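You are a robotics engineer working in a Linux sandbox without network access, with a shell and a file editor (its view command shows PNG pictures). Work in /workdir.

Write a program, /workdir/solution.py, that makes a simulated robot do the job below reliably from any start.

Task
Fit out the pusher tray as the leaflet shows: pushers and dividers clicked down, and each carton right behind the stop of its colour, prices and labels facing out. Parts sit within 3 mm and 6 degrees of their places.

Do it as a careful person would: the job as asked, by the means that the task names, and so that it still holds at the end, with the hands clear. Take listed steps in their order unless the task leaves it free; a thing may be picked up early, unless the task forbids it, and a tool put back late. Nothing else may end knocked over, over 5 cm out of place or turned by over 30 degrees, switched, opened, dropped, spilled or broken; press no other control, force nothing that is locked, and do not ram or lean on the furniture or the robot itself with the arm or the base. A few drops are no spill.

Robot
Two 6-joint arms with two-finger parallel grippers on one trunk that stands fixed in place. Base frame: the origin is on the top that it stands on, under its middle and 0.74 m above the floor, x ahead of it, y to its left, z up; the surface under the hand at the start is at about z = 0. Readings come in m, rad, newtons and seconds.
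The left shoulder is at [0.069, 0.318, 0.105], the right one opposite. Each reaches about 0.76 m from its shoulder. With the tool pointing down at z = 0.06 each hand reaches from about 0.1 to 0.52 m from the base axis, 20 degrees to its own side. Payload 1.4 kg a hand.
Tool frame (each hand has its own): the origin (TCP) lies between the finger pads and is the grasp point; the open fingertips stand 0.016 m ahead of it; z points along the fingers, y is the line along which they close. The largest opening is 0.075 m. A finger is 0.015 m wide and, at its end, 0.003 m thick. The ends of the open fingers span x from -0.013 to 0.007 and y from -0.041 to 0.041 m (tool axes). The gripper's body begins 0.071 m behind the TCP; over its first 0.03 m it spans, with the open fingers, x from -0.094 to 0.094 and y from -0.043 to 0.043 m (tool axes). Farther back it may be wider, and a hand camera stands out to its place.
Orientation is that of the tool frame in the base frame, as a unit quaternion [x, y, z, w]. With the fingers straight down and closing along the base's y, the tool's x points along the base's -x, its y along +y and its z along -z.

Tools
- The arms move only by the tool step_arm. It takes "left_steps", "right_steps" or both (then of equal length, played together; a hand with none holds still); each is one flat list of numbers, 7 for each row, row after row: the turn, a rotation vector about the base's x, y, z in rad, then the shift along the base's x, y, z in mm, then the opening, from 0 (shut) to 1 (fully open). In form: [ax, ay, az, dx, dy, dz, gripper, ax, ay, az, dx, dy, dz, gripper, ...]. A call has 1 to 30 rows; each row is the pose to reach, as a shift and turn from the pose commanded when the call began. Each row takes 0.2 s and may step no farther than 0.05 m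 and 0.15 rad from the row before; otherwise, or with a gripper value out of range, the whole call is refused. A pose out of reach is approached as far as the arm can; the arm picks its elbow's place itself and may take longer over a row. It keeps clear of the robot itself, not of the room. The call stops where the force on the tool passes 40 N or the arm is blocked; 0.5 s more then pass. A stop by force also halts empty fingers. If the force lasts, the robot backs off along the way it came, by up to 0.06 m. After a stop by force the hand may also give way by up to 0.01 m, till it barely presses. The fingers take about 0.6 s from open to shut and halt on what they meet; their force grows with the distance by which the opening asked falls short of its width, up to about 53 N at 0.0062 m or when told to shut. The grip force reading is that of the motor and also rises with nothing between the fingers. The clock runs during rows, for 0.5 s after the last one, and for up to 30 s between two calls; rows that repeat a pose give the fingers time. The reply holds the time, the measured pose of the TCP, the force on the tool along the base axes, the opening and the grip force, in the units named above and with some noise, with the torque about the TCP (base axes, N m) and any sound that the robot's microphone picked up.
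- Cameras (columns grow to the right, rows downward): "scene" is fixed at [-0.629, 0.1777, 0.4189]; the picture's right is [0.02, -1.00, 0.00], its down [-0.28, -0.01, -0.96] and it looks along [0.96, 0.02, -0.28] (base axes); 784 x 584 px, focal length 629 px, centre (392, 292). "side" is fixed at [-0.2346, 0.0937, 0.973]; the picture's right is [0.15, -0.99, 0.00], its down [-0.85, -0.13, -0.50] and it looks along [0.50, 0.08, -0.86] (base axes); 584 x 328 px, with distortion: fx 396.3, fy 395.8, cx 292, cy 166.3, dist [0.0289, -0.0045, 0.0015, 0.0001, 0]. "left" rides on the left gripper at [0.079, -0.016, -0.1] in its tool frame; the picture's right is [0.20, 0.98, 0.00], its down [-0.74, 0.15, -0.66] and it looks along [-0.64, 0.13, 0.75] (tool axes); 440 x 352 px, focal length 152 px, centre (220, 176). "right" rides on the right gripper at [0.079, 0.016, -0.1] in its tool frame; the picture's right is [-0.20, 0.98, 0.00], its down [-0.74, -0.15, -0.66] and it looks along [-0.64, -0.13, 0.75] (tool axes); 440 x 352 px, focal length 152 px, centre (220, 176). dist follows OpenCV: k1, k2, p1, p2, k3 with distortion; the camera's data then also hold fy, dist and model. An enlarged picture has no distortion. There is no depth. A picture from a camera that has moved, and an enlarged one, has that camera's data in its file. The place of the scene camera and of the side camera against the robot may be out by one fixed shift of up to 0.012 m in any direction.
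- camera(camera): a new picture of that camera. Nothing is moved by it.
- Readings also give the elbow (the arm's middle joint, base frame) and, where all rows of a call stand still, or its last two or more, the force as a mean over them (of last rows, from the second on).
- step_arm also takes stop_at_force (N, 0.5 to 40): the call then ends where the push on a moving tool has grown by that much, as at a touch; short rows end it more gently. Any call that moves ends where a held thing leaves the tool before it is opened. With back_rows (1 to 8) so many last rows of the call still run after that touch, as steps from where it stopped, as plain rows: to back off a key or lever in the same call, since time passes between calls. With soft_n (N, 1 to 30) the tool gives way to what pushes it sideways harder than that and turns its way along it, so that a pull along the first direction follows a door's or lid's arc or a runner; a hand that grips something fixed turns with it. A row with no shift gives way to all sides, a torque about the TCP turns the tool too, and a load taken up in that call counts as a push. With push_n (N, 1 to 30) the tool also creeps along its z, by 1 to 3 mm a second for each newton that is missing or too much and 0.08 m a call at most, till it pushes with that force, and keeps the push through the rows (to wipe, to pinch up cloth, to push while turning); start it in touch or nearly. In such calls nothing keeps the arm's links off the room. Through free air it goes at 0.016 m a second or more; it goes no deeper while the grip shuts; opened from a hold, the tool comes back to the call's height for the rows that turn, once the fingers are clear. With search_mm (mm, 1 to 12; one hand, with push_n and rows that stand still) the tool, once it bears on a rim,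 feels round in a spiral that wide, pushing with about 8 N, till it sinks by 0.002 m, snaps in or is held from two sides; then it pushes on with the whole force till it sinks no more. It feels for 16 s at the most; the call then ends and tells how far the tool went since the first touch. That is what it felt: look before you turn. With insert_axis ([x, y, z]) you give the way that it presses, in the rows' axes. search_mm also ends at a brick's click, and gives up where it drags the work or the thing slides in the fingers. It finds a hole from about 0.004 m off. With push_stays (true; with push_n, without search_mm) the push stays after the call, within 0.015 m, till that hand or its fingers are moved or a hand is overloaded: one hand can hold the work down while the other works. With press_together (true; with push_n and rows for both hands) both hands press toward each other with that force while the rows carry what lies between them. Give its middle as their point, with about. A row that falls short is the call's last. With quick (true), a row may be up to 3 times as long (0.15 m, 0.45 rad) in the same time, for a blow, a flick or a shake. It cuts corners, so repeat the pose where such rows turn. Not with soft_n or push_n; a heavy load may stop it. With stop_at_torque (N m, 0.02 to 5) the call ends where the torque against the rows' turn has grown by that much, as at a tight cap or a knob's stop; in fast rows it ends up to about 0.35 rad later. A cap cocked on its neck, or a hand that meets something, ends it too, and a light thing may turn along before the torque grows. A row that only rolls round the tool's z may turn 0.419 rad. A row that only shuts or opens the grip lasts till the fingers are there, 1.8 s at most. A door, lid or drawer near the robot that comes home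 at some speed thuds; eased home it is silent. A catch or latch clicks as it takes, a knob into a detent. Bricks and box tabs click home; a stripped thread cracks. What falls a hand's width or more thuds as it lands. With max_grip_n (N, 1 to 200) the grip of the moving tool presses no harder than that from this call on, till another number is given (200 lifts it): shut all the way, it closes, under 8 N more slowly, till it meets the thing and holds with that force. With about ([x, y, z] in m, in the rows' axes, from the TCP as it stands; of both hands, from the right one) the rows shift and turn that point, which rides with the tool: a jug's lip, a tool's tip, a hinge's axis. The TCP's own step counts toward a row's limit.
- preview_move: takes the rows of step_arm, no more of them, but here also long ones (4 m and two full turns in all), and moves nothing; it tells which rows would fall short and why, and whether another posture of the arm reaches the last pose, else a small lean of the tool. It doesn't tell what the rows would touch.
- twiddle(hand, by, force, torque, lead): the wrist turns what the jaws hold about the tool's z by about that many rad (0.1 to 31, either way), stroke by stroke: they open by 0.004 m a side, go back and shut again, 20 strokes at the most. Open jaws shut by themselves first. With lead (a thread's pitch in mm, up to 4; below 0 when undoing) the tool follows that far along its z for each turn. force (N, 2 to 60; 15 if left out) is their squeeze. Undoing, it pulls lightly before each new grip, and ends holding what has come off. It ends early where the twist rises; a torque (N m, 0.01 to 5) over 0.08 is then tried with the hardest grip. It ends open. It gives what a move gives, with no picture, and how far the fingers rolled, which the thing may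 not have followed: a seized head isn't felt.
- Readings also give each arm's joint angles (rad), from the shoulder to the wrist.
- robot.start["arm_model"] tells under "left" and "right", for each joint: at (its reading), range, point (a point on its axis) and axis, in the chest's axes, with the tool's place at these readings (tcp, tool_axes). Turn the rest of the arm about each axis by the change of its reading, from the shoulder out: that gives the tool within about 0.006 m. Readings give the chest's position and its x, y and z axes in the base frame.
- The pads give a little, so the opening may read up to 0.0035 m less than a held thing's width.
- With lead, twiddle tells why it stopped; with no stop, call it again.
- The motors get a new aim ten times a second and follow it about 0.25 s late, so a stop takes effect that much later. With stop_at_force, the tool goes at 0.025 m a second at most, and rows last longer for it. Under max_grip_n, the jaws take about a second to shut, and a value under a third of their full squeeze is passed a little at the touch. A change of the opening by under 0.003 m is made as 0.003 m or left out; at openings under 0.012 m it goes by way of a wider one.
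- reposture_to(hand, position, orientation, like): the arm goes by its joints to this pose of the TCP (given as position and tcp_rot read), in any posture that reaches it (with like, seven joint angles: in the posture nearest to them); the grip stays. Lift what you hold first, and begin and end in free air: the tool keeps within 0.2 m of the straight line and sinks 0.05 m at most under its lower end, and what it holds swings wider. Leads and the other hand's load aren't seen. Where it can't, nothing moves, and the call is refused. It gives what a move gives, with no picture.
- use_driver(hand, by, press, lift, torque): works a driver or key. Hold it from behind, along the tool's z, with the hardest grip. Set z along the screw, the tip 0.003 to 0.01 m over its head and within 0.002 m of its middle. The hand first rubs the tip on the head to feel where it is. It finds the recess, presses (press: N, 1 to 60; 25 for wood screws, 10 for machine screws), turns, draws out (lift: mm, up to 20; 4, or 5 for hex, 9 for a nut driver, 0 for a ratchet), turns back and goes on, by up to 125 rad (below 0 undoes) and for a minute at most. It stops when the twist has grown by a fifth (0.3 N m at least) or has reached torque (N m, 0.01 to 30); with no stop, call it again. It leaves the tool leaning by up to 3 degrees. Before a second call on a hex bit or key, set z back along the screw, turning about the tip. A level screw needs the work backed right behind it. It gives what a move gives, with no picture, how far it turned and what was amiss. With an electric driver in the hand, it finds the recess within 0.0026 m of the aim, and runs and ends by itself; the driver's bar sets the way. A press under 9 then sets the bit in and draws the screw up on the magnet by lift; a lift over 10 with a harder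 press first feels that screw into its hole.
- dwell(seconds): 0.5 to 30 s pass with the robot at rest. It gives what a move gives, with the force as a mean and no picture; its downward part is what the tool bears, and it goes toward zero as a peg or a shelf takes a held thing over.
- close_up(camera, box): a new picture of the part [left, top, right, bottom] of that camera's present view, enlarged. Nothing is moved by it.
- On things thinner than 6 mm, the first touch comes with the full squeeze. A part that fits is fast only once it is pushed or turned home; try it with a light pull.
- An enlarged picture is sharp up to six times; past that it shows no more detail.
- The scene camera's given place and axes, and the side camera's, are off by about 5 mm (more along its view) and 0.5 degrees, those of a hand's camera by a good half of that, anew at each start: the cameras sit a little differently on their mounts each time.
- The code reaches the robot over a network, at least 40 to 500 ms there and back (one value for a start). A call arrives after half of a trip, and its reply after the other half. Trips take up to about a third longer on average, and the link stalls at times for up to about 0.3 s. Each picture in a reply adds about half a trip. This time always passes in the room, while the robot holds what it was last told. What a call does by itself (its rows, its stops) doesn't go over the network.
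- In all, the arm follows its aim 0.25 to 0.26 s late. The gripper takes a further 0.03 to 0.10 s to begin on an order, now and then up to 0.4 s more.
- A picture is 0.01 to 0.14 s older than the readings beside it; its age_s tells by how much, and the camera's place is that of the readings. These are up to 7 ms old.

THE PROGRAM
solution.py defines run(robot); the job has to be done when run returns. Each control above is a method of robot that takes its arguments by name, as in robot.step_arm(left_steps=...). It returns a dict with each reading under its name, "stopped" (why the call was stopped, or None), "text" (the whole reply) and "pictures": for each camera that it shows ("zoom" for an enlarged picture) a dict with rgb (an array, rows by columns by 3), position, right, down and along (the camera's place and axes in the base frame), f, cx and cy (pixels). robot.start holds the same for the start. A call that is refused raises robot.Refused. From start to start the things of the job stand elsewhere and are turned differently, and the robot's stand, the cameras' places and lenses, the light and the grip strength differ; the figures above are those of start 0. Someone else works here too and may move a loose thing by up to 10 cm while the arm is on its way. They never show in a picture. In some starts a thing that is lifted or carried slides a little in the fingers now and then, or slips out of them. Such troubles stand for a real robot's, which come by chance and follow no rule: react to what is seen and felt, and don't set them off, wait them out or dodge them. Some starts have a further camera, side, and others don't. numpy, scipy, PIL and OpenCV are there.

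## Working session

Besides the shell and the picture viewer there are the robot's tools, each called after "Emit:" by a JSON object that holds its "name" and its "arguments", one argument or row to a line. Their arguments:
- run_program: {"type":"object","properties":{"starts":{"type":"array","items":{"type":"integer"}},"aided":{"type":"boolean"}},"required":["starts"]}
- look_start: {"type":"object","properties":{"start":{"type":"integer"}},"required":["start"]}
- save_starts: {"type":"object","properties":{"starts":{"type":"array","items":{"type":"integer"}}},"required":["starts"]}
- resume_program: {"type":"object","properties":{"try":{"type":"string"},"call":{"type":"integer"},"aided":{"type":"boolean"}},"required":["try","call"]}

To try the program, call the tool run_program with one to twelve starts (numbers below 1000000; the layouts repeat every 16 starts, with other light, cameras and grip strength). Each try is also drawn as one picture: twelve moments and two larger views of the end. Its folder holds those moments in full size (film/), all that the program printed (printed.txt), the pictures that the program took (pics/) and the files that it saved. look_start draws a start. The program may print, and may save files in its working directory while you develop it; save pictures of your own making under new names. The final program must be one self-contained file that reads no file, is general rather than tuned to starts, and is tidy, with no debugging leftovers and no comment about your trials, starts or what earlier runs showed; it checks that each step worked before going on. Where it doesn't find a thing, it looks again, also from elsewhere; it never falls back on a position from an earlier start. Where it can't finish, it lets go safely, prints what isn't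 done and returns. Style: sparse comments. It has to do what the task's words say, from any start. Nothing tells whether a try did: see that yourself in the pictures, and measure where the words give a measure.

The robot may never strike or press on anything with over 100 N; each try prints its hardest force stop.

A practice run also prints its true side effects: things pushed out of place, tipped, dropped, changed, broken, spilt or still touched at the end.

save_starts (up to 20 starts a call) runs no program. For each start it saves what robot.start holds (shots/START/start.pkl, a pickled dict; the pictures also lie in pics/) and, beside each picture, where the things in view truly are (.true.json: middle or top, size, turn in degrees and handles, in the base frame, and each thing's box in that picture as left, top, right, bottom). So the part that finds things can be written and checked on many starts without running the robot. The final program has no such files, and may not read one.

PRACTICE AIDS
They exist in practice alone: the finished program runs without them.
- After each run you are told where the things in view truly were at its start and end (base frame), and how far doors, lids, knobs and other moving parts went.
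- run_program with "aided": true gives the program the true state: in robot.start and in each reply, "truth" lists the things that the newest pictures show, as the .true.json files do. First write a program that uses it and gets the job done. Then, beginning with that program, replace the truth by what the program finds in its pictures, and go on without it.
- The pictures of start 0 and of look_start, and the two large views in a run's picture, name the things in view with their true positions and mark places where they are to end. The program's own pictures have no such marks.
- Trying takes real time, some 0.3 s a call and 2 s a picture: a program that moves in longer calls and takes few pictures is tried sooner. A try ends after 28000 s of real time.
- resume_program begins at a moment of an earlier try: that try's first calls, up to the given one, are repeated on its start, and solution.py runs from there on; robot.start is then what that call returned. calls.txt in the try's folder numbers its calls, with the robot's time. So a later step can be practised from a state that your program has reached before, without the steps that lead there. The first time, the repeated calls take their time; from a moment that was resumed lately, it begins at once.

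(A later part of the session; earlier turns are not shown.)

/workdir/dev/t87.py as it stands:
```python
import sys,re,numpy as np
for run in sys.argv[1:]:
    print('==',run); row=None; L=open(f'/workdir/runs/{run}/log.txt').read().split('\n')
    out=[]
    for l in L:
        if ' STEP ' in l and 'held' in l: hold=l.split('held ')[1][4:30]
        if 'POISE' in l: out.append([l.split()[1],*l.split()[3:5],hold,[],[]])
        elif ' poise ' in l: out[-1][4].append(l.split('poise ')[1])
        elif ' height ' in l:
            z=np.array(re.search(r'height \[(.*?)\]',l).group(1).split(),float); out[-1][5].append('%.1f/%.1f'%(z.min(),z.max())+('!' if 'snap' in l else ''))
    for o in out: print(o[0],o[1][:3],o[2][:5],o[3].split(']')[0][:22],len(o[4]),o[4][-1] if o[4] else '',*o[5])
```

```bash
cd /workdir; cat src/50_world.py; python dev/t87.py 032_start116 032_start124 032_start115 | cut -c1-200 | head -80
```

```text
# ---------------------------------------------------------------- the table and what stands on it

CRUISE = 0.13
CANOPY = Shape([box(-170, 170, -150, 140, 0, 350)])


class Thing:
    """A thing of the job: not found, resting at a spot, held by an arm or fitted into the tray."""

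    def __init__(self, kind):
        self.kind, self.shape, self.name = kind, kind.shape, kind.name
        self.spot = self.arm = self.grasp = self.grip = self.seat = self.last = self.home = None
        self.failures, self.presses_due, self.clicked, self.given_up = [], [], False, False
        self.match, self.doubts = 0.0, 0

    @property
    def T(self):
        if self.arm:
            return self.arm.tool() @ self.grip
        if self.seat:
            return self.spot.T @ self.seat.at
        return self.spot and self.spot.T

    @property
    def flat(self):
        return place(self.T, self.shape.corners)[:, 2].max() < 0.016

    def take(self, arm, grasp, grip):
        self.leave(None)
        self.arm, self.grasp, self.grip, arm.load = arm, grasp, grip, self
        self.match, self.doubts = 0.0, 0

    def regrip(self, T):
        """Notes where the held thing is in the tool's frame."""
        self.grip, self.grasp = T, Grasp(inv(T), self.grasp.width, self.grasp.squeeze, 0.0)

    def leave(self, spot, seat=None):
        if self.T is not None:
            self.last = self.T
        if self.arm:
            self.arm.load = None
        self.arm, self.spot, self.seat, self.given_up = None, spot, seat, False


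class World:
    """What is known of the things, and how the arms get about among them."""

    def __init__(self, robot):
        self.robot = robot
        self.arms = [Arm(robot, side) for side in ('left', 'right')]
        kinds = [TRAY_KIND, LEAFLET_KIND, HOLDER_KIND, *CARTON_KINDS.values(), *STOP_KINDS.values()]
        self.things = [Thing(kind) for kind in kinds + 3 * [PUSHER_KIND] + 4 * [DIVIDER_KIND]]
        self.tray, self.leaflet, self.holder = self.things[:3]
        self.bounds, self.floor, self.table = [], 0.1, None

    def other(self, arm):
        return self.arms[arm is self.arms[0]]

    def scene(self, *but):
        return [(t.T, t.shape) for t in self.things if t.T is not None and t not in but]

    def fixtures(self, but=None):
        return self.bounds + MAST + [(frame(arm.foot), ARM_FOOT) for arm in self.arms if arm is not but]

    def space(self, arm, but=None, parked=False):
        """What the arm has to keep clear of, with the other arm as it stands or parked."""
        other, load = self.other(arm), arm.load is not but and arm.load
        body = other.body(self.rest_posture(other), OPEN) if parked else other.body(other.q, other.gap)
        return Space(arm, self.scene(but, arm.load, self.leaflet) + self.fixtures(arm) + body,
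                     load and (load.grip, load.shape), self.floor)

    def free_spots(self, thing, count):
        """Upright poses, well clear of all else, on the part of the table that is known to be there."""
        low, high = self.table.min_bound, self.table.max_bound
        X = np.array([flat(*p) for p in np.random.default_rng(0).uniform((*low, 0), (*high, 2 * PI), (20 * count, 3))])
        corners = carried(X, thing.shape.corners)[..., :2]
        X = X[(corners @ self.table.equations[:, :2].T + self.table.equations[:, 2]).max((1, 2)) < 0]
        return X[room([(X, thing.shape)], self.scene(thing) + self.fixtures()) >= AMPLE][:count]

    def rest_posture(self, arm):
        side = np.sign(arm.foot[1])
        Q = np.array([(side * a, -0.62 - back, 1.95 + back, 1.42, PI / 2, 0)
                      for back in (0, 0.25, 0.45) for a in (1.0, 0.5, 1.6, 2.2, 0)] + [(side * 2.5, 0, 1.5, 1.35, PI / 2, 0)])
        body = arm.body(Q, OPEN) + ([(arm.tool(Q) @ arm.load.grip, arm.load.shape)] if arm.load else [])
        over_tray = room(body, [(self.tray.T, CANOPY)] if self.tray.spot else [])
        return Q[(np.minimum(room(body, self.bounds + MAST), 0.025) + 0.1 * over_tray).argmax()]

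    def travel(self, arm, q, opening=None):
        space, gap = self.space(arm), max(arm.gap, opening or 0)
        high = min(CRUISE, *space.height(np.array([arm.aim, q]))) - 0.024
        for floor, search in ((high, Route.direct), (0, Route.direct), (high, Route.roundabout)):
            space.floor = max(floor, self.floor)
            waypoints = search(Route(space, arm.aim, q, gap))
            if waypoints:
                return arm.move(waypoints + [q], opening)
        raise NoWay(f'no free way for the {arm.side} arm')

    def ladder(self, arm, T, gap):
        """Postures straight up from a tool pose, to above all that stands on the table if the arm gets there."""
        poses = shifted(T, np.arange(0, 0.17, 0.016)[:, None] * UP)
        Q, space = arm.leaning(poses, poses[:, :3, 3]), self.space(arm)
        fine = slack(Q) > -0.4
        Q[1:] = Q[1:].clip(np.maximum(LOW, (-9, -9, BEND + 0.3, -9, -9, -9)) + 0.035, HIGH - 0.035)
        clear = space.clearance(Q, gap, True)
        fine &= clear > np.minimum(0.012, np.maximum.accumulate(clear) - 3 * MM)
        fine[1:] &= space.height(Q[:-1]) < CRUISE
        fine[0] = True
        return list(Q[np.logical_and.accumulate(fine)])

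    def descend(self, arm, T, opening=None):
        self.park(self.other(arm))
        rungs = self.ladder(arm, T, opening or arm.gap)
        self.travel(arm, rungs[-1], opening)
        if len(rungs) > 1:
            arm.move(rungs[-2::-1] + rungs[:1])

    def ascend(self, arm):
        rungs = self.ladder(arm, arm.tool(arm.aim), arm.gap)
        if len(rungs) > 1:
            arm.move(rungs[1:])

    def park(self, arm):
        q = self.rest_posture(arm)
        if np.abs(arm.aim - q).max() > 0.1:
            self.ascend(arm)
            self.travel(arm, q)


== 032_start116
c305 pus 56.3 l[0,65,22 w25 t13 1 [0.38, 0.63, 0.06] 7.1/7.8 1.8/2.3
c354 pus -7.99 l[-0,65,23 w25 t15 2 [0.3, 0.27, 0.08] 11.6/12.7
c361 pus -7.99 l[-0,65,23 w25 t15 1 [0.03, 0.45, 0.06] 12.7/14.1
c368 pus -7.99 l[-0,65,23 w25 t15 2 [0.12, 0.02, 0.28] 12.5/14.4
c376 pus -7.99 l[-0,65,23 w25 t15 1 [0.24, 0.58, 0.21] 10.1/10.7
c382 pus -7.99 l[-0,65,23 w25 t15 3 [0.15, 0.15, 0.16] 7.3/7.7 1.8/2.2
c455 pus -64.2 l[-1,65,29 w25 t15 2 [0.06, 0.63, 0.29] 12.2/12.4
c462 pus -64.2 l[-1,65,29 w25 t15 7 [0.69, 0.19, 0.19] 11.6/13.0
c474 pus -64.2 l[-1,65,29 w25 t15 4 [0.29, 0.35, 0.17] 13.6/14.9
c484 pus -64.2 l[-1,65,29 w25 t15 7 [0.9, 0.39, 0.25] 10.6/11.5
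c496 pus -64.2 l[-1,65,29 w25 t15 3 [0.08, 0.1, 0.14] 13.6/15.3
c505 pus -64.2 l[-1,65,29 w25 t15 1 [0.38, 0.24, 0.38] 11.4/11.5
c511 pus -64.2 l[-1,65,29 w25 t15 7 [0.66, 0.52, 0.43] 7.4/8.7
c523 pus -64.2 l[-1,65,29 w25 t15 1 [0.2, 0.29, 0.08] 10.5/10.7
c536 pus -64.2 l[-1,66,28 w25 t17 2 [0.27, 0.57, 0.34] 14.6/15.9
c544 pus -64.2 l[-1,66,28 w25 t17 3 [0.35, 0.26, 0.36] 14.4/15.5
c552 pus -64.2 l[-1,66,28 w25 t17 1 [0.26, 0.1, 0.23] 12.2/12.6
c558 pus -64.2 l[-1,66,28 w25 t17 1 [0.23, 0.44, 0.27] 13.1/14.1
c564 pus -64.2 l[-1,66,28 w25 t17 1 [0.19, 0.27, 0.12] 14.0/15.5
c571 pus -64.2 l[-1,66,28 w25 t17 3 [0.24, 0.03, 0.18] 11.5/11.9
c579 pus -64.2 l[-1,66,28 w25 t17 1 [0.15, 0.16, 0.24] 11.5/11.8
c586 pus -64.2 l[-1,66,28 w25 t17 1 [0.13, 0.07, 0.11] 11.2/12.0
c635 pus -64.2 l[-0,65,29 w25 t14 3 [0.41, 0.17, 0.29] 14.4/16.1
c645 pus -64.2 l[-0,65,29 w25 t14 1 [0.22, 0.31, 0.14] 9.8/9.8
c651 pus -64.2 l[-0,65,29 w25 t14 4 [0.44, 0.28, 0.14] 12.7/14.2
c662 pus -64.2 l[-0,65,29 w25 t14 1 [0.37, 0.25, 0.32] 10.2/10.5
c668 pus -64.2 l[-0,65,29 w25 t14 1 [0.27, 0.24, 0.07] 14.4/15.9
c675 pus -64.2 l[-0,65,29 w25 t14 3 [0.14, 0.26, 0.15] 13.1/15.1
c684 pus -64.2 l[-0,65,29 w25 t14 6 [0.3, 0.55, 0.27] 11.3/12.3
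c695 pus -64.2 l[-0,65,29 w25 t14 5 [0.42, 0.53, 0.17] 12.6/13.4
c712 pus -64.2  l[-1,65,28 w25 t18 1 [0.2, 0.18, 0.15] 12.5/13.7
c718 pus -64.2  l[-1,65,28 w25 t18 1 [0.42, 0.28, 0.31] 12.6/13.2
c724 pus -64.2  l[-1,65,28 w25 t18 0 
== 032_start124
c168 pus 56.3 l[-0,64,26 w25 t14 2 [0.23, 0.42, 0.32] 11.0/12.6
c176 pus 56.3 l[-0,64,26 w25 t14 7 [0.56, 0.2, 0.42] 11.9/12.2
c188 pus 56.3 l[-0,64,26 w25 t14 3 [0.12, 0.32, 0.25] 10.3/10.4
c196 pus 56.3 l[-0,64,26 w25 t14 2 [0.28, 0.67, 0.53] 9.7/10.5
c203 pus 56.3 l[-0,64,26 w25 t14 6 [0.35, 0.17, 0.13] 9.8/10.5
c214 pus 56.3 l[-0,64,26 w25 t14 1 [0.37, 0.46, 0.51] 11.2/13.3
c221 pus 56.3 l[-0,64,26 w25 t14 7 [0.98, 4.08, 1.47] 14.7/22.1
c234 pus 56.3 l[-0,64,26 w25 t14 7 [0.94, 0.85, 0.4] 11.1/11.7
c253 pus -7.99 l[0,63,37 w25 t16 7 [0.14, 0.58, 0.17] 9.3/9.4
c265 pus -7.99 l[0,63,37 w25 t16 3 [0.32, 0.65, 0.52] 11.3/13.7
c274 pus -7.99 l[0,63,37 w25 t16 2 [0.19, 0.59, 0.19] 10.1/10.3
c281 pus -7.99 l[0,63,37 w25 t16 7 [1.4, 0.45, 0.09] 10.7/11.2
c293 pus -7.99 l[0,63,37 w25 t16 4 [0.37, 0.59, 0.26] 11.0/11.8
c303 pus -7.99 l[0,63,37 w25 t16 2 [0.13, 0.28, 0.09] 13.0/14.8
c310 pus -7.99 l[0,63,37 w25 t16 7 [1.48, 0.35, 0.82] 8.2/9.0
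c322 pus -7.99 l[0,63,37 w25 t16 3 [0.19, 0.65, 0.33] 11.4/13.2
c337 pus -64.2 l[-0,63,37 w25 t18 7 [1.14, 0.72, 0.15] 7.5/8.0 1.9/4.1
c426 pus 56.3 l[0,67,24 w25 t14 3 [0.34, 0.5, 0.14] 13.0/15.5
c435 pus 56.3 l[0,67,24 w25 t14 2 [0.23, 0.39, 0.19] 11.5/13.0
c443 pus 56.3 l[0,67,24 w25 t14 3 [0.3, 0.39, 0.61] 10.8/13.1
c451 pus 56.3 l[0,67,24 w25 t14 6 [0.4, 0.68, 0.31] 12.1/14.4
c463 pus 56.3 l[0,67,24 w25 t14 2 [0.4, 0.68, 0.17] 11.4/12.1
c470 pus 56.3 l[0,67,24 w25 t14 3 [0.31, 0.4, 0.08] 9.4/10.0
c478 pus 56.3 l[0,67,24 w25 t14 2 [0.35, 0.55, 0.42] 9.5/9.6
c485 pus 56.3 l[0,67,24 w25 t14 7 [0.56, 0.03, 0.42] 10.9/11.1
c504 pus -7.99 l[-0,67,24 w25 t13 7 [0.26, 0.52, 0.2] 11.9/12.5
c516 pus -7.99 l[-0,67,24 w25 t13 2 [0.32, 0.07, 0.09] 13.1/14.9
c524 pus -7.99 l[-0,67,24 w25 t13 7 [1.07, 0.54, 0.21] 12.0/13.9
c537 pus -7.99 l[-0,67,24 w25 t13 7 [0.34, 0.6, 0.17] 7.6/8.7
c549 pus -7.99 l[-0,67,24 w25 t13 1 [0.42, 0.16, 0.26] 11.0/12.4
c555 pus -7.99 l[-0,67,24 w25 t13 4 [0.41, 0.51, 0.12] 10.2/10.4
c564 pus -7.99 l[-0,67,24 w25 t13 7 [0.27, 0.89, 0.04] 9.2/9.4
c576 pus -7.99 l[-0,67,24 w25 t13 0 
== 032_start115
c217 pus 56.3 r[1,66,26 w25 t14 4 [0.17, 0.69, 0.09] 11.7/12.0
c227 pus 56.3 r[1,66,26 w25 t14 7 [2.7, 0.97, 0.17] 9.3/9.7
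c240 pus 56.3 r[1,66,26 w25 t14 7 [2.04, 0.22, 0.07] 11.9/12.1
c252 pus 56.3 r[1,66,26 w25 t14 7 [1.77, 0.22, 0.32] 7.7/8.4 1.7/2.3
c332 pus -7.99 l[-1,67,29 w25 t15 7 [2.07, 1.46, 0.23] 10.7/11.1
c345 pus -7.99 l[-1,67,29 w25 t15 7 [1.87, 0.25, 0.33] 9.8/10.3
c357 pus -7.99 l[-1,67,29 w25 t15 7 [0.64, 1.09, 0.13] 11.5/12.7
c369 pus -7.99 l[-1,67,29 w25 t15 2 [0.32, 0.44, 0.08] 11.3/12.0
c376 pus -7.99 l[-1,67,29 w25 t15 3 [0.07, 0.27, 0.67] 9.0/9.9
c384 pus -7.99 l[-1,67,29 w25 t15 5 [0.38, 0.27, 0.35] 9.9/10.3
c395 pus -7.99 l[-1,67,29 w25 t15 1 [0.23, 0.23, 0.16] 12.0/12.9
```

```bash
cd /workdir; for s in 123 124 129; do echo == $s; grep -n -B7 -A1 "TROUBLE the .* arm did not" runs/032_start$s/log.txt | cut -c1-260; done
```

```text
== 123
74- 397 c189    review pusher 0.43 44 2.4
75- 397 c189    review pusher 0.21 28 1.9
76- 397 c189    review pusher 0.77 95 3.0
77- 401 c190    settle 0 [ 0.8  0.3 -0.7  0.   0.5 -0.1] 0.9
78- 405 c191    creep [ 0.7  0.8 -0.4] [ 0.   0.5 -0.1] [ 0.1 -0.7  0.2]
79- 407 c192    shut gap 29.4 [ 0.3 -1.1  0. ]
80- 414 c194    reply left [ 0.6  0.5 -1.4] stopped in row 11 (left hand): the held thing left the tool; the commanded pose is now the measured one  
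81: 414 c194 TROUBLE the left arm did not get to the end of its move
82- 415 c195 STEP blue carton [112.3 151.6   0. ] 0.1 l[2,0,85 w30 t15]table 0
--
378-1399 c523    settle 0 [-1.1  0.6 -0.9  0.1 -0.2 -0. ] 1.2
379-1399 c523    poise [0.69, 1.2, 0.35]
380-1405 c524    settle 0 [-1.1  0.1  0.9 -0.2 -0.2  0. ] 1.5
381-1405 c524    poise [0.23, 1.32, 0.54]
382-1410 c525    settle 0 [-0.6 -0.7 -1.6 -0.1 -0.1  0.2] 1.0
383-1410 c525    poise [1.06, 0.97, 0.51]
384-1413 c526    reply left [-1.5  0.3 -2.1] stopped in row 13 (left hand): the held thing left the tool; the commanded pose is now the measured one  
385:1413 c526 TROUBLE the left arm did not get to the end of its move
386-1413 c526 CK
--
869-2973 c1129    settle 0 [ 0.9  0.9 -0.4  0.2 -0.2 -0.1] 1.3
870-2973 c1129    creep [-0.8 -1.  -0.1] [ 0.2 -0.2 -0.1] [-0.7 -0.1 -1.1]
871-2976 c1130    shut gap 29.4 [ 0.5 -0.5  0.7]
872-2986 c1134    grip 0.62 110 [ 0.5 -1.1  0.6 -0.1 -0.6 -0.4] gap 29.4
873-2986 c1134 CK
874-2988 c1134 STEP green carton held 3.7 r[6,-1,81 w30 t59]table l[2,0,85 w30 t15] 0
875-2995 c1135    reply right [ 1.4 -0.3  0.7] stopped in row 21 (right hand): the held thing left the tool; the commanded pose is now the measured one  
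876:2995 c1135 TROUBLE the right arm did not get to the end of its move
877-2995 c1135 CK
== 124
328-1076 c378    creep [ 0.1 -0.5  0.2] [-0.   0.1 -0.1] [-1.   0.1 -1.3]
329-1078 c379    shut gap 25.3 [-1.3 -0.9 -0.6]
330-1088 c383    grip 0.62 160 [  0.9   0.2 -10.    0.2   0.9   0.6] gap 25.1
331-1088 c383 CK
332-1089 c383 STEP pusher held 3.9 r[-0,66,38 w25 t1]table l[0,65,28 w25 t15] 0
333-1104 c388    grip 0.76 167 [ 0.5 -0.5  0.   0.1  0.2  0.1] gap 25.1
334-1107 c389    reply right [ 1.4 -1.6  1.5] stopped in row 16 (right hand): the held thing left the tool; the commanded pose is now the measured one  
335:1107 c389 TROUBLE the right arm did not get to the end of its move
336-1107 c389 CK
== 129
150- 644 c268    settle 0 [-0.2  2.  -1.5 -0.1  0.2  0.1] 2.1
151- 646 c269    shut gap 25.1 [5.4 1.3 1.4]
152- 656 c273    grip 0.89 188 [-0.5  0.2  0.6 -0.7  0.5  0.3] gap 25.1
153- 656 c273 CK
154- 657 c273 STEP pusher held 3.8 r[-0,67,28 w25 t1]table l[-0,67,28 w25 t1] 0
155- 669 c277    grip 0.86 184 [ 0.1 -0.3  0.1  0.2  0.  -0.3] gap 25.1
156- 671 c278    reply right [-0.7 -1.5 -1.3] stopped in row 6 (right hand): the held thing left the tool; the commanded pose is now the measured one  
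157: 671 c278 TROUBLE the right arm did not get to the end of its move
158- 671 c278 CK
```

```bash
cd /workdir; grep -n -B28 -A6 "TROUBLE the green stop does not" runs/032_start123/log.txt | cut -c1-200;  grep -n -B28 -A26 "TROUBLE the red carton does not" runs/032_start125/log.txt | cut -c1-200
```

```text
703-2492 c906    tray left 0.72 606 [ 0.2  0.3 -1.2 -0.5 -0.2 -0. ]
704-2493 c908    tray right 0.68 233 [-2.6 -1.9  0.4 -0.2  0.2  0.3]
705-2493 c908    grip 0.62 91 [ 0.7 -0.  -1.2  0.  -0.6 -0.3] gap 3.1
706-2493 c908    facing True 2.8
707-2500 c909    settle 0 [ 0.4  0.4 -1.7  0.2  0.1  0. ] 0.9
708-2501 c911    tray left 0.71 550 [ 0.3 -0.4 -1.  -0.4 -0.1 -0. ]
709-2503 c913    tray right 0.70 297 [-2.7 -1.9  0.4 -0.   0.3  0.2]
710-2503 c913    grip 0.60 87 [-0.5  0.1  1.3  0.1  0.1  0.1] gap 3.1
711-2503 c913    facing True 2.0
712-2508 c914    creep [ 0.5 -0.5 -0.4] [-0.1 -0.  -0.1] [ 0.6  0.  -0.7]
713-2515 c915    settle 0 [-0.3 -0.9 -0.5  0.1 -0.2 -0. ] 1.1
714-2516 c917    tray left 0.62 463 [ 0.1 -0.5 -0.8 -0.4 -0.1 -0. ]
715-2518 c919    tray right 0.66 344 [-2.9 -2.  -0.1 -0.1  0.5  0.1]
716-2518 c919    grip 0.55 61 [-0.   0.2  0.1 -0.  -0.2 -0.1] gap 3.1
717-2518 c919    facing True 2.0
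718-2526 c920    settle 0 [ 0.2 -0.1 -0.2 -0.1 -0.1 -0.1] 0.3
719-2530 c921    lower 6 [-0.1 -0.5  6.1] [ 0.  -0.  -0.1] [-0.5 -0.1  0.2] set()
720-2534 c922    lower -1 [-0.5 -0.4  0.2] [ 0.3 -0.1 -0.1] [-0.4  0.1  0.7] set()
721-2536 c923    bear 9.0 [ 0.2  0.7 -0.8] [-0.   0.1  0.1 -0.1 -0.3 -0. ] [0.2 1.2 6.7] set()
722-2538 c924    bear 13.5 [ 0.3  1.3 -1.1] [ 0.   0.2  0.  -0.1 -0.4  0. ] [ 0.2 -0.2 12.2] set()
723-2549 c931    tray left 0.63 488 [ 1.  -0.8 -0.7 -0.5  0.  -0.1]
724-2551 c933    tray right 0.70 349 [-2.5 -2.4 -0.1 -0.   0.4  0.1]
725-2551 c933    seated? red stop 0.70 0.70 90 [ 0.4 -0.1 -0.2 -0.1 -0.   0.2]
726-2552 c934 CK
727-2565 c942    tray left 0.72 692 [-0.1 -0.3  0.8  0.6  0.2 -0.3]
728-2566 c942    tray left 0.58 622 [-1.3  1.1 -0.6  0.1 -0.   0.3]
729-2566 c942    seated? red stop 0.57 0.57 66 [ 1.4  0.4  1.  -0.2 -0.2  0.7]
730-2566 c942    seated? green stop 0.22 0.22 82 [-0.6  1.2  0.5 -0.1  0.1  1.3]
731:2566 c942 TROUBLE the green stop does not sit right
732-2566 c942 CK
733-2578 c954    review stop holder 0.62 312 3.6
734-2578 c954    review red carton 0.37 60 4.5
735-2578 c954    review blue carton 0.60 125 2.3
736-2581 c954 find 0 green stop ('0.52', 112, array([338.7, 231.7,  56. ]), array([ 0.,  0., -1.]))
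737-2596 c960 find 1 green stop ('0.64', 140, array([337.3, 234.1,  56. ]), array([ 0.,  0., -1.]))
535-1813 c776    tray left 0.67 481 [-0.7  0.2  0.4 -0.6  0.2 -0.1]
536-1814 c778    tray right 0.71 312 [-0.7 -1.8  0.4 -0.1 -0.1  0.3]
537-1815 c778    grip 0.53 81 [-0.2  0.6  0.8 -0.1  0.3 -0.2] gap 29.4
538-1815 c778    facing True 0.0
539-1822 c779    settle 0 [-0.3  0.2 -0.  -0.1  0.   0.1] 0.5
540-1825 c780    snug [0.  2.5 2. ] [-0.7  2.8  3.1  0.1  0.2 -0. ] [ 1.  -0.3  0.1]
541-1830 c783    tray left 0.71 467 [-0.5  0.3  0.6 -0.5  0.3 -0.1]
542-1831 c785    tray right 0.70 315 [-0.7 -1.8  0.2 -0.1 -0.1  0.3]
543-1832 c785    grip 0.54 81 [-0.7  0.   0.9 -0.2  0.  -0.3] gap 29.4
544-1832 c785    facing True 0.0
545-1832 c785    snug [ 0.3 -2.1  1. ] [-1.7 -1.4  1.9 -0.4 -0.1 -0.5] [ 0.5  1.2 -0.2]
546-1837 c788    tray left 0.67 481 [-1.4 -0.4  0.1 -0.6  0.1  0.1]
547-1839 c790    tray right 0.70 322 [-1.  -1.8  0.1 -0.1 -0.1  0.3]
548-1840 c790    grip 0.55 86 [ 0.2  0.1 -0.6 -0.1 -0.1 -0.2] gap 29.4
549-1840 c790    facing True 0.0
550-1840 c790    snug [ 1.2 -2.6  0.8] [ 1.2  0.6  4.7  0.7  0.7 -0.3] [ 0.1 -0.3 -1.3]
551-1847 c793    tray left 0.70 471 [-1.7 -0.3  0.4 -0.5  0.2  0.1]
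552-1849 c795    tray right 0.71 323 [-0.9 -1.8  0.1 -0.1 -0.1  0.3]
553-1849 c795    grip 0.55 81 [-0.3  0.2  0.5 -0.2  0.1 -0.1] gap 29.4
554-1849 c795    facing True 0.0
555-1849 c795    snug [ 0.6 -5.  -1.1] [-0.5 -2.7  1.3  0.1 -0.1 -0.3] [ 0.9 -1.5 -1. ]
556-1861 c801    tray left 0.68 513 [-0.8 -0.1  0.4 -0.5 -0.   0.2]
557-1862 c803    tray right 0.71 333 [-0.9 -1.4  0.3 -0.1 -0.1  0.3]
558-1863 c803    seated? red carton 0.55 0.55 107 [-0.2 -1.3  0.1 -0.1  0.   0.1]
559-1863 c803 CK
560-1882 c812    tray left 0.59 403 [-1.7  4.1 -1.3 -0.1  0.5  0.3]
561-1883 c812    tray left 0.72 377 [ 0.7 -0.5 -1.  -0.   0.2 -0.1]
562-1883 c812    seated? red carton 0.46 0.46 94 [ 0.8 -2.5  1.5  0.1 -0.4 -0. ]
563:1883 c812 TROUBLE the red carton does not sit right
564-1883 c812 CK
565-1883 c812 STEP red carton [210.4 367.8  23.8] 0.0 l[-0,0,85 w30 t0] 0
566-1888 c815    confirm red carton 0.83 72 [-2.4  1.8 -2.6  0.   0.3  0.4]
567-1888 c815    review stop holder 0.62 93 4.2
568-1893 c816    settle 0 [-0.1 -0.4 -1.6 -0.3  0.3 -0.2] 0.8
569-1898 c817    creep [0.9 0.6 1.6] [-0.3  0.3  0. ] [0.7 0.7 0.9]
570-1902 c818    shut gap 29.4 [1.2 0.7 1.1]
571-1919 c823    grip 0.75 115 [ 0.4 -0.3 -1.2 -0.1  0.1  0.2] gap 29.4
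572-1919 c823 CK
573-1919 c823 STEP red carton held 0.0 l[0,0,88 w30 t0] 0
574-1936 c829    tray left 0.69 351 [-0.5 -0.4 -1.9 -0.2  0.5  0. ]
575-1937 c831    tray right 0.71 242 [-1.7 -2.   0.1 -0.1 -0.1  0.2]
576-1937 c831    grip 0.66 186 [-2.5 -0.5  1.7  0.6  1.3  0.4] gap 29.4
577-1937 c831    facing True 0.0
578-1946 c832    settle 0 [-0.7 -0.1  0.7 -0.5  0.1 -0.1] 1.0
579-1948 c834    tray left 0.73 354 [ 0.7 -0.5 -1.4 -0.1  0.3 -0.1]
580-1950 c836    tray right 0.72 275 [-1.  -2.   0.5 -0.1 -0.1  0.3]
581-1950 c836    grip 0.66 179 [ 0.7  0.1 -0.3  0.  -0.3  0.3] gap 29.4
582-1950 c836    facing True 0.0
583-1958 c837    settle 0 [-0.9 -0.4 -0.4 -0.3  0.1  0. ] 1.1
584-1965 c840    tray left 0.70 353 [-0.4  0.2 -1.4 -0.2  0.3  0. ]
585-1967 c842    tray right 0.73 297 [-0.4 -1.7  0.8 -0.1 -0.2  0.3]
586-1967 c842    grip 0.71 164 [ 0.4  0.  -0.6  0.   0.3  0.2] gap 29.4
587-1967 c842    facing True 0.0
588-1976 c843    creep [-2.1 -0.1 -0.4] [-0.2 -0.2 -0. ] [-0.4 -0.3 -1. ]
589-1984 c844    settle 0 [ 0.9  0.8  0.4 -0.  -0.   0.1] 1.3
```

```bash
cd /workdir; sed -n 590,720p runs/032_start125/log.txt | grep -v "tray \|facing" | cut -c1-200; python - <<'E'
import json,numpy as np
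for l in open('runs/032_start125/truth.jsonl'):
    c,T=json.loads(l)
    if 770<c:
        D={t['name']:t for t in T}
        tr=[t for t in T if 'shelf tray' in t['name']]
        if not tr: continue
        tr=tr[0]; a=np.radians(tr['yaw']); R=np.array([[np.cos(a),np.sin(a)],[-np.sin(a),np.cos(a)]])
        print(c,[(t['name'][:14],np.round(R@(np.array(t['centre'][:2])-tr['centre'][:2])*1e3,1).tolist(),t['centre'][2],t['yaw'],t['tilt']) for t in T if 'red' in t['name']])
E
```

```text
1987 c848    grip 0.66 107 [-0.3  0.   0.7  0.1 -0.4 -0.1] gap 29.4
1995 c849    settle 0 [ 0.3 -0.2  0.6 -0.   0.2  0.1] 0.7
1998 c850    snug [0.  2.5 2. ] [ 0.7  2.   1.6 -0.2 -0.2 -0.1] [-0.2  0.1 -1.3]
2004 c855    grip 0.71 100 [-0.3  0.4 -0.   0.   0.1 -0. ] gap 29.4
2004 c855    snug [-0.3 -1.3  1.9] [-2.5 -0.5  2.8  0.3  0.2 -0. ] [-0.4  0.4 -1.1]
2010 c860    grip 0.67 99 [ 0.1 -0.2  0.1 -0.  -0.2 -0.1] gap 29.4
2010 c860    snug [ 0.9 -2.6  1.2] [-1.4  0.3  3.1  0.6  0.3 -0.7] [0.6 0.6 1.1]
2020 c868    seated? red carton 0.70 0.70 114 [-0.6  1.5  0.1 -0.6 -0.2 -0.7]
2020 c868 CK
2034 c876    seated? red carton 0.64 0.64 99 [-0.5  1.7  0.1 -0.3 -0.4 -0.4]
2034 c876    seated? green carton 0.50 0.50 126 [-0.8 -0.3  0.7  0.2 -0.3 -0. ]
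2034 c876    seated? blue carton 0.59 0.59 117 [-0.5 -1.   0.9  0.3  0.1  0.3]
2039 c877 END 290 MB 90 s cpu
771 [('red lane stop', [-62.6, -87.8], 0.034, -94.0, 0)]
775 [('red lane stop', [-62.6, -87.8], 0.034, -94.0, 0)]
777 [('red lane stop', [-62.6, -87.8], 0.034, -94.0, 0)]
782 [('red lane stop', [-62.6, -87.8], 0.034, -94.0, 0)]
784 [('red lane stop', [-62.6, -87.8], 0.034, -94.0, 0)]
787 [('red lane stop', [-62.6, -87.8], 0.034, -94.0, 0)]
789 [('red lane stop', [-62.6, -87.8], 0.034, -94.0, 0)]
792 [('red lane stop', [-62.6, -87.8], 0.034, -94.0, 1)]
794 [('red lane stop', [-62.6, -87.8], 0.034, -94.0, 1)]
800 [('red lane stop', [-62.6, -87.8], 0.034, -94.0, 0)]
802 [('red lane stop', [-62.6, -87.8], 0.034, -94.0, 0)]
808 [('red lane stop', [-62.6, -87.8], 0.034, -94.0, 0)]
811 [('red lane stop', [-62.6, -87.8], 0.034, -94.0, 0)]
814 [('red lane stop', [-62.6, -87.8], 0.034, -94.0, 0)]
822 [('red lane stop', [-62.6, -87.8], 0.034, -95.0, 4)]
828 [('red lane stop', [-62.6, -87.8], 0.034, -95.0, 4)]
830 [('red lane stop', [-62.6, -87.8], 0.034, -95.0, 4)]
833 [('red lane stop', [-62.6, -87.8], 0.034, -95.0, 4)]
835 [('red lane stop', [-62.6, -87.8], 0.034, -95.0, 4)]
839 [('red lane stop', [-62.6, -87.8], 0.034, -95.0, 4)]
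841 [('red lane stop', [-62.6, -87.8], 0.034, -95.0, 4)]
845 [('red lane stop', [-62.6, -87.8], 0.034, -95.0, 4)]
847 [('red lane stop', [-62.6, -87.8], 0.034, -95.0, 4)]
852 [('red lane stop', [-62.6, -87.8], 0.034, -95.0, 4)]
854 [('red lane stop', [-62.6, -87.8], 0.034, -95.0, 4)]
857 [('red lane stop', [-62.6, -87.8], 0.034, -95.0, 4)]
859 [('red lane stop', [-62.6, -87.8], 0.034, -95.0, 4)]
865 [('red lane stop', [-62.6, -87.8], 0.034, -95.0, 4)]
867 [('red lane stop', [-62.6, -87.8], 0.034, -95.0, 4)]
872 [('red lane stop', [-62.6, -87.8], 0.034, -95.0, 4)]
875 [('red lane stop', [-62.6, -87.8], 0.034, -95.0, 4)]
```

```bash
cd /workdir; ls runs/032_start123/fits | grep 0942; ls runs/032_start125/fits | grep 0812; python - <<'E'
import cv2,glob,numpy as np
f=sorted(glob.glob('runs/032_start123/fits/0942_seated*'))[-1]; g=sorted(glob.glob('runs/032_start125/fits/0812_seated*'))[-1]
a,b=cv2.imread(f),cv2.imread(g); print(a.shape,b.shape)
w=max(a.shape[1],b.shape[1]); pad=lambda x:np.pad(x,((0,0),(0,w-x.shape[1]),(0,0)))
cv2.imwrite('v.png',np.vstack([pad(a),pad(b)]))
E
sed -n 1,337p src/52_survey.py
```

```text
0942_seated166.jpg
0942_seated167.jpg
0942_tray164.jpg
0942_tray165.jpg
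0812_seated188.jpg
0812_tray186.jpg
0812_tray187.jpg
(440, 2200, 3) (440, 2200, 3)
# ---------------------------------------------------------------- finding the things

def nearby(T, step, heights=(0,)):
    return [shift(x, y, z) @ T for x, y in itertools.product((0, -step, step), repeat=2) for z in heights]


@lru_cache
def assembly(seats):
    """The tray as one shape with the parts of these seats."""
    return Shape(TRAY.solids + [Solid(place(seat.at, s.corners) / MM, s.bevel / MM, s.rgb)
                                for seat in seats for s in seat.kind.shape.solids])


def best_fit(views, shape, starts, prior, reach):
    """The best of several fits in the first view, refined in all; prior gives the belief for each start."""
    T = max((Fit(views[:1], shape, S, prior(S), np.geomspace(reach, 1, 5), 9) for S in starts), key=lambda fit: fit.score).T
    return Fit(views, shape, T, prior(T), (2.5, 2, 1.5, 1, 0.7))


class Survey(World):
    """Finds the things and keeps track of them with the hand cameras."""

    def __init__(self, robot):
        super().__init__(robot)
        self.lookouts = {arm: lookouts(arm) for arm in self.arms}
        self.sightings = []

    def shoot(self, arm):
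        return Shot(arm, self.other(arm), self.robot.camera(camera=arm.side)['pictures'][arm.side])

    def outlook(self, space, P, need, earlier=(), normal=None, shunned=()):
        """The free posture, unlike the earlier ones, that best shows the points; and how well it shows each.

        With a normal, the points are on a face that is to be seen squarely. What is shunned gets a wide berth."""
        arm, Q = space.arm, self.lookouts[space.arm]
        C = arm.camera(Q)
        worth = sharpness(C, P) * (1 if normal is None else (unit(C[:, None, :3, 3] - P) @ normal) ** 2)
        bias = np.exp(-0.06 * np.abs(Q - arm.q) @ (2, 1, 1, 1, 1, 0.5))
        for q in earlier:
            bias *= 1 - np.exp(-np.sum((C - arm.camera(q))[:, :3, 3] ** 2, 1) / 0.16 ** 2 - np.sum((Q - q) ** 2, 1) / 1.6 ** 2)
        gain, best = bias * (worth @ need), (0, None, None)
        for i in np.argsort(-gain)[:200]:
            if (gain[i] > 1.1 * best[0] and space.clearance(Q[i, None], arm.gap)[0] > 0.022
                    and room(arm.body(Q[i, None], OPEN), shunned, ample=0.05)[0] > 0.045):
                to = P - C[i, :3, 3]
                depth = cast(space.obstacles + arm.body(Q[i], arm.gap), C[i, :3, 3], unit(to))[0]
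                shown = worth[i] * (depth > np.linalg.norm(to, axis=1) - 0.025)
                if bias[i] * (shown @ need) > best[0]:
                    best = bias[i] * (shown @ need), Q[i], shown
        return best[1:]

    def tour(self, arm, P, most, enough=0.0, earlier=()):
        """Yields shots of the points from several sides, until they have been seen well enough."""
        self.park(self.other(arm))
        self.ascend(arm)
        need, earlier = np.ones(len(P)), list(earlier)
        for _ in range(most):
            q, shown = self.outlook(self.space(arm), P, need / need.mean(), earlier)
            if q is None or need.mean() < enough:
                return
            earlier.append(q)
            try:
                self.travel(arm, q, None if arm.load else OPEN)
            except NoWay:
                continue
            need *= 1 - 0.6 * shown
            yield self.shoot(arm)

    def scan(self, P, most):
        """Shots of a part of the table, each arm taking the points nearer to it."""
        far, shots = cdist(P, [arm.foot for arm in self.arms]), []
        for k in (1, 0):
            mine = (far.argmin(1) == k) & (far.min(1) > 0.1)
            for shot in self.tour(self.arms[k], P[mine], most, 0.1) if mine.sum() > 2 else ():
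                for u in (0.25, 0.75):
                    shot.enlarge(shot.wide.size * (u, 0.25), shot.wide.size / 2)
                shots.append(shot)
        return shots

    def inspect(self, P, count, earlier=()):
        """Close shots of one thing."""
        shots = []
        for arm in sorted(self.arms, key=lambda arm: np.linalg.norm(arm.foot - P.mean(0)) + bool(arm.load)):
            for shot in self.tour(arm, P, count - len(shots), earlier=[s.q for s in earlier if s.arm is arm]):
                shot.enlarge_on(P)
                shots.append(shot)
            if len(shots) == count:
                break
        return shots

    def rise(self):
        for arm in self.arms:
            T = arm.tool()
            lifted = arm.joints(frame((*T[:2, 3], max(T[2, 3], 0.165)), T[:3, :3]))
            lifted[3] = min(lifted[3], 1.5)
            arm.move([lifted, np.array([arm.q[0], -0.62, 1.95, 1.42, PI / 2, 0])])

    def lock_on(self, shot, T, spread):
        """Fits the tray in a shot whose camera may be turned by that much."""
        C, grid = shot.C, np.arange(-3, 4) * 2 * DEG
        starts = [C @ turn(a, b) @ inv(C) @ T for a in grid for b in grid if np.hypot(a, b) < spread + DEG]
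        return best_fit(shot.views([]), TRAY, starts, lambda S: belief(S, 0.02, 0.01, 0.05, 0.05), 7)

    def tray_in(self, shot):
        area = np.mgrid[-0.1:0.7:0.05, -0.5:0.7:0.05].reshape(2, -1).T
        guesses = Evidence([shot], [], area).guesses(TRAY_KIND, 6)
        fits = [Fit(shot.views([])[:1], TRAY, S, belief(S, 0.03, 0.02, 0.08, 0.1), (16, 11, 8, 5, 3, 2, 1), 10)
                for T in guesses for S in (T @ turn(z=k * PI / 2) for k in range(4))]
        fits = [self.lock_on(shot, fit.T, 2 * DEG) for fit in sorted(fits, key=lambda fit: -fit.score)[:4]]
        return [fit for fit in fits if fit.seen > 70]

    def find_tray(self):
        fits = []
        for arm, heading in itertools.product(self.arms, (0, -0.8, -0.4, 0.6, -1.3)):
            self.travel(arm, np.array([heading * np.sign(arm.foot[1]), -0.3, 1.75, 1.43, PI / 2, 0]))
            fits += self.tray_in(self.shoot(arm))
            best = max(fits, key=lambda fit: fit.score, default=None)
            log('tray?', arm.side, heading, best and (round(best.score, 2), round(best.seen), best.T[:3, 3] * 1e3))  #D
            if best and best.score > (0.6 if heading == 0 else 0.5):
                self.tray.spot = Spot(TRAY_KIND.settled(best.T))
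                return arm
        raise Trouble('the tray was not found')

    def calibrate(self, arm):
        good, P = 0, place(self.tray.T, [(x, y, 0.022) for x in (-0.1, 0, 0.1) for y in (-0.09, 0.085)])
        for shot in self.tour(arm, P, 14):
            shot.enlarge_on(place(self.tray.T, TRAY.corners * 1.1))
            fit = self.lock_on(shot, self.tray.T, (6, 6, 4, 2, 2, 2)[good] * DEG)
            log('tray', arm.side, round(fit.score, 2), round(fit.seen), offset(self.tray.T, fit.T) * U)  #D
            if fit.score > 0.4 and fit.seen > 100:
                good += 1
                self.sightings.append(Sighting(shot, self.tray.spot, fit))
                adjust(self.arms, self.sightings)
                self.bounds = [(self.tray.T, WALL), (self.tray.T, LEAFLET_ZONE)]
            if good == 6:
                return
        if good < 3:
            raise Trouble(f'the {arm.side} camera does not make out the tray')

    def fixed(self):
        return [t for t in self.things if t.clicked]

    def tray_moved(self, T):
        spot = Spot(TRAY_KIND.settled(T))
        for thing in self.things:
            if thing.seat or thing is self.tray:
                thing.spot = spot

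    def tray_seen(self, shot, order=1):
        """The tray as fitted to a shot, beginning with its first or its last picture."""
        T, fixed = self.tray.T, self.fixed()
        views, shape = shot.views(self.scene(self.tray, *fixed))[::order], assembly(tuple(t.seat for t in fixed))
        fit = best_fit(views, shape, nearby(T, 3 * MM), lambda S: belief(S, 0.004, 0.003, 0.01, 0.01), 3.5)
        if fit.score < 0.5:
            starts = [S @ turn(z=a * DEG) for S in nearby(T, 8 * MM) for a in (-3, 0, 3)]
            fit = max(fit, best_fit(views, shape, starts, lambda S: belief(S, 0.008, 0.003, 0.01, 0.04), 6), key=lambda f: f.score)
        log('   tray', shot.arm.side, '%.2f' % fit.score, round(fit.seen), offset(T, fit.T) * U)  #D
        keep('tray', shot, fit)  #D
        return fit

    def tray_fit(self, shot):
        """Where the tray is for the hand that took the shot. If it isn't there, it is searched for."""
        T, fit = self.tray.T, self.tray_seen(shot)
        if fit.score < 0.36:
            self.seek_tray(Kind('tray', assembly(tuple(t.seat for t in self.fixed())), ['dark', 'grey'], rests=UPRIGHT))
            raise Trouble('the tray was not where it had been')
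        if np.linalg.norm((fit.T - T)[:2, 3]) > 4 * MM or abs(yaw_of(inv(T) @ fit.T)) > 0.9 * DEG:
            self.tray_moved(fit.T)
        self.sightings.append(Sighting(shot, self.tray.spot, fit))
        return fit.T

    def aligned(self, shots, T):
        """Those of the shots that show the tray well, with their cameras shifted so that it is at T."""
        fits = [self.tray_seen(shot, -1) for shot in shots]
        for shot, fit in zip(shots, fits):
            shot.correction = T @ inv(fit.T) @ shot.correction
        return [shot for shot, fit in zip(shots, fits) if fit.score > 0.45]

    def seek_tray(self, kind):
        P = self.area()
        P = P[np.linalg.norm(P - self.tray.T[:3, 3], axis=1) < 0.2]
        shots, others = self.scan(self.unhidden(P), 3), self.scene(self.tray, *(t for t in self.things if t.seat))
        guesses = Evidence(shots, others + self.bounds[:1], P).guesses(kind, 8, yaw_of(self.tray.T) + np.arange(-42, 43, 3) * DEG)
        best = max((Match(kind, T, shots, others) for T in [self.tray.T] + guesses), key=lambda match: match.score)
        log('   tray again', '%.2f' % best.score, offset(self.tray.T, best.T) * U)  #D
        if best.score > 0.4:
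            self.tray_moved(best.T)

    def adopt(self, thing, match):
        self.sightings = [s for s in self.sightings if s.spot is not thing.spot]
        thing.leave(Spot(match.T))
        self.sightings += [Sighting(shot, thing.spot, fit) for shot, fit in match.fits.items()
                           if fit.score > 0.4 and thing is not self.leaflet]

    def vacant(self, kind, T):
        P = place(T, kind.shape.points)
        return all((t.shape.distance(place(inv(t.T), P)) < (3 * MM if t.kind is kind else -2 * MM)).mean() < 0.3
                   for t in self.things if t.T is not None)

    def best_match(self, kind, evidence, shots, count, fallen):
        def guesses():
            if kind in STOP_KINDS.values() and self.holder.spot:
                pockets = np.array([self.holder.T @ shift(x, 0, 0.012) for x in POCKETS])
                yield pockets[evidence.support(evidence.field(kind), kind, pockets).argmax()]
            if kind is LEAFLET_KIND:
                yield from evidence.guesses(kind, 10, yaw_of(self.tray.T) + np.arange(-14, 15, 2) * DEG)
            else:
                yield from evidence.guesses(kind, count)
            if fallen:
                yield from evidence.askew(kind, count // 2)

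        def consider(T):
            match = Match(kind, T, shots, self.scene(), 14 if kind is LEAFLET_KIND else 8)
            if self.vacant(kind, match.T):
                matches.append(match)
                matches.sort(key=lambda match: -match.score)
            return match.score > 0.64 and match in matches

        matches = []
        any(map(consider, guesses()))
        doubtful = matches[:4] if fallen else [match for match in matches[:1] if match.T[2, 2] < 0.9]
        for match, F in itertools.product(doubtful, kind.lookalikes):
            consider(kind.settled(match.T @ F))
            if not kind.at_rest(match.T):
                consider(match.T @ F)
        best = matches and matches[0]
        rng = np.random.default_rng(count)
        for k in range(30 if best and fallen and best.score < 0.64 else 1 if best else 0):
            T = best.T @ nudge(rng.normal(size=6) * np.repeat((0.003, 0.003 / kind.shape.radius), 3) * (k > 0))
            best = max(best, Match(kind, T, shots, self.scene(), 4), key=lambda match: match.score)
        return best

    def missing(self):
        return [t for t in self.things if t.T is None]

    def lost(self):
        """The missing things that are yet to be searched for."""
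        return [t for t in self.missing() if t is not self.leaflet and not t.given_up]

    def forget(self, things):
        for thing in things:
            thing.leave(None)

    def find(self, shots, P):
        """Searches the shots for the missing things, round the points. What is doubtful gets a closer look."""
        sought = self.missing()
        for attempt in range(4):
            if not self.missing() or not shots:
                break
            evidence, failed = Evidence(shots, self.scene() + self.bounds[:1], P), set()
            for thing in self.missing():
                fallen = thing.last is not None
                match = thing.kind not in failed and self.best_match(thing.kind, evidence, shots, 12 + 10 * attempt, fallen)
                sure = 0.3 if thing is self.leaflet else 0.55
                if match and attempt and 0.2 < match.score < sure:
                    closer = self.inspect(place(match.T, thing.shape.corners), 2)
                    match = Match(thing.kind, match.T, closer or shots, self.scene())
                    shots, sure = shots + closer, min(sure, 0.45) if attempt > fallen else sure
                log('find', attempt, thing.name, match and ('%.2f' % match.score, round(match.seen), match.T[:3, 3] * 1e3, match.T[2, :3]))  #D
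                if match and match.score > sure:
                    self.adopt(thing, match)
                    evidence.explain(match.T, thing.shape)
                else:
                    failed.add(thing.kind)
        adjust(self.arms, self.sightings)
        for thing in sought:
            if thing.spot:
                self.refine(thing, shots)
        adjust(self.arms, self.sightings)
        if self.leaflet.spot:
            self.bounds[1] = self.leaflet.T, LEAFLET_BULK

    def refine(self, thing, shots):
        """Fits a found thing once more, and tells its front from its back."""
        closer, others = [], self.scene(thing)
        for _ in range(4):
            T = Match(thing.kind, thing.T, shots + closer, others, 4).T
            flip, margin = facing(thing.kind, T, shots + closer, others) if thing.kind.marks else (np.eye(4), 9)
            log('refine', thing.name, offset(thing.T, T) * U, round(margin, 1))  #D
            if margin > 3.5:
                break
            closer += self.inspect(place(T, thing.shape.corners), 2, closer)
        self.adopt(thing, Match(thing.kind, T @ flip, shots + closer, others, 3))

    def area(self):
        """Points over the part of the table that the things may stand on."""
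        grid = np.mgrid[-0.46:0.55:0.05, -0.27:0.36:0.05, 0.03:0.04].reshape(3, -1).T
        return place(self.bounds[0][0], grid)

    def unhidden(self, P):
        T, shape = self.bounds[1]
        return P[shape.distance(place(inv(T), P)) > -0.03]

    def survey(self):
        self.rise()
        first = self.find_tray()
        self.bounds = [(self.tray.T, WALL), (self.tray.T, LEAFLET_ZONE)]
        for arm in (first, self.other(first)):
            self.calibrate(arm)
        self.find(self.scan(self.unhidden(self.area()), 12), self.area())
        known = self.scene(self.leaflet) + [(frame(arm.foot), ARM_FOOT) for arm in self.arms]
        self.table = ConvexHull(np.vstack([place(T, shape.corners)[:, :2] for T, shape in known]))
        self.floor = 0.0

    def review(self, shots, things):
        """Forgets those of the things that the shots should show and don't. Tells whether there were any."""
        gone = []
        for thing in things:
            match = Match(thing.kind, thing.T, shots, self.scene(thing), 6, 2)
            log('   review', thing.name, '%.2f' % match.score, round(match.seen), '%.1f' % (1e3 * thing.kind.distance(thing.T, match.T)))  #D
            if match.seen > 60 and (match.score < 0.25 or match.score > 0.5 and thing.kind.distance(thing.T, match.T) > 0.014):
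                gone.append(thing)
        self.forget(gone)
        return bool(gone)

    def loose(self, P=None, reach=0.0):
        """The things that rest outside the tray; all, or those near the points."""
        return [t for t in self.things[2:] if t.spot and not t.seat
                and (P is None or t.shape.distance(place(inv(t.T), P)).min() < reach)]

    def seek(self):
        """Looks for the missing things round where they last were, then farther and farther."""
        for reach in (0.13, 0.26, 2.0):
            lost = self.lost()
            if not lost:
                return
            P = self.area()
            if all(t.last is not None for t in lost):
                P = P[cdist(P[:, :2], [place(t.last, t.shape.middle)[:2] for t in lost]).min(1) < reach]
            shots = self.scan(self.unhidden(P), 3 + len(P) // 25) if len(P) else []
            if shots:
                self.review(shots, self.loose(P, 0.03))
                self.find(shots, P)
        for thing in self.missing():
            thing.given_up = True
```

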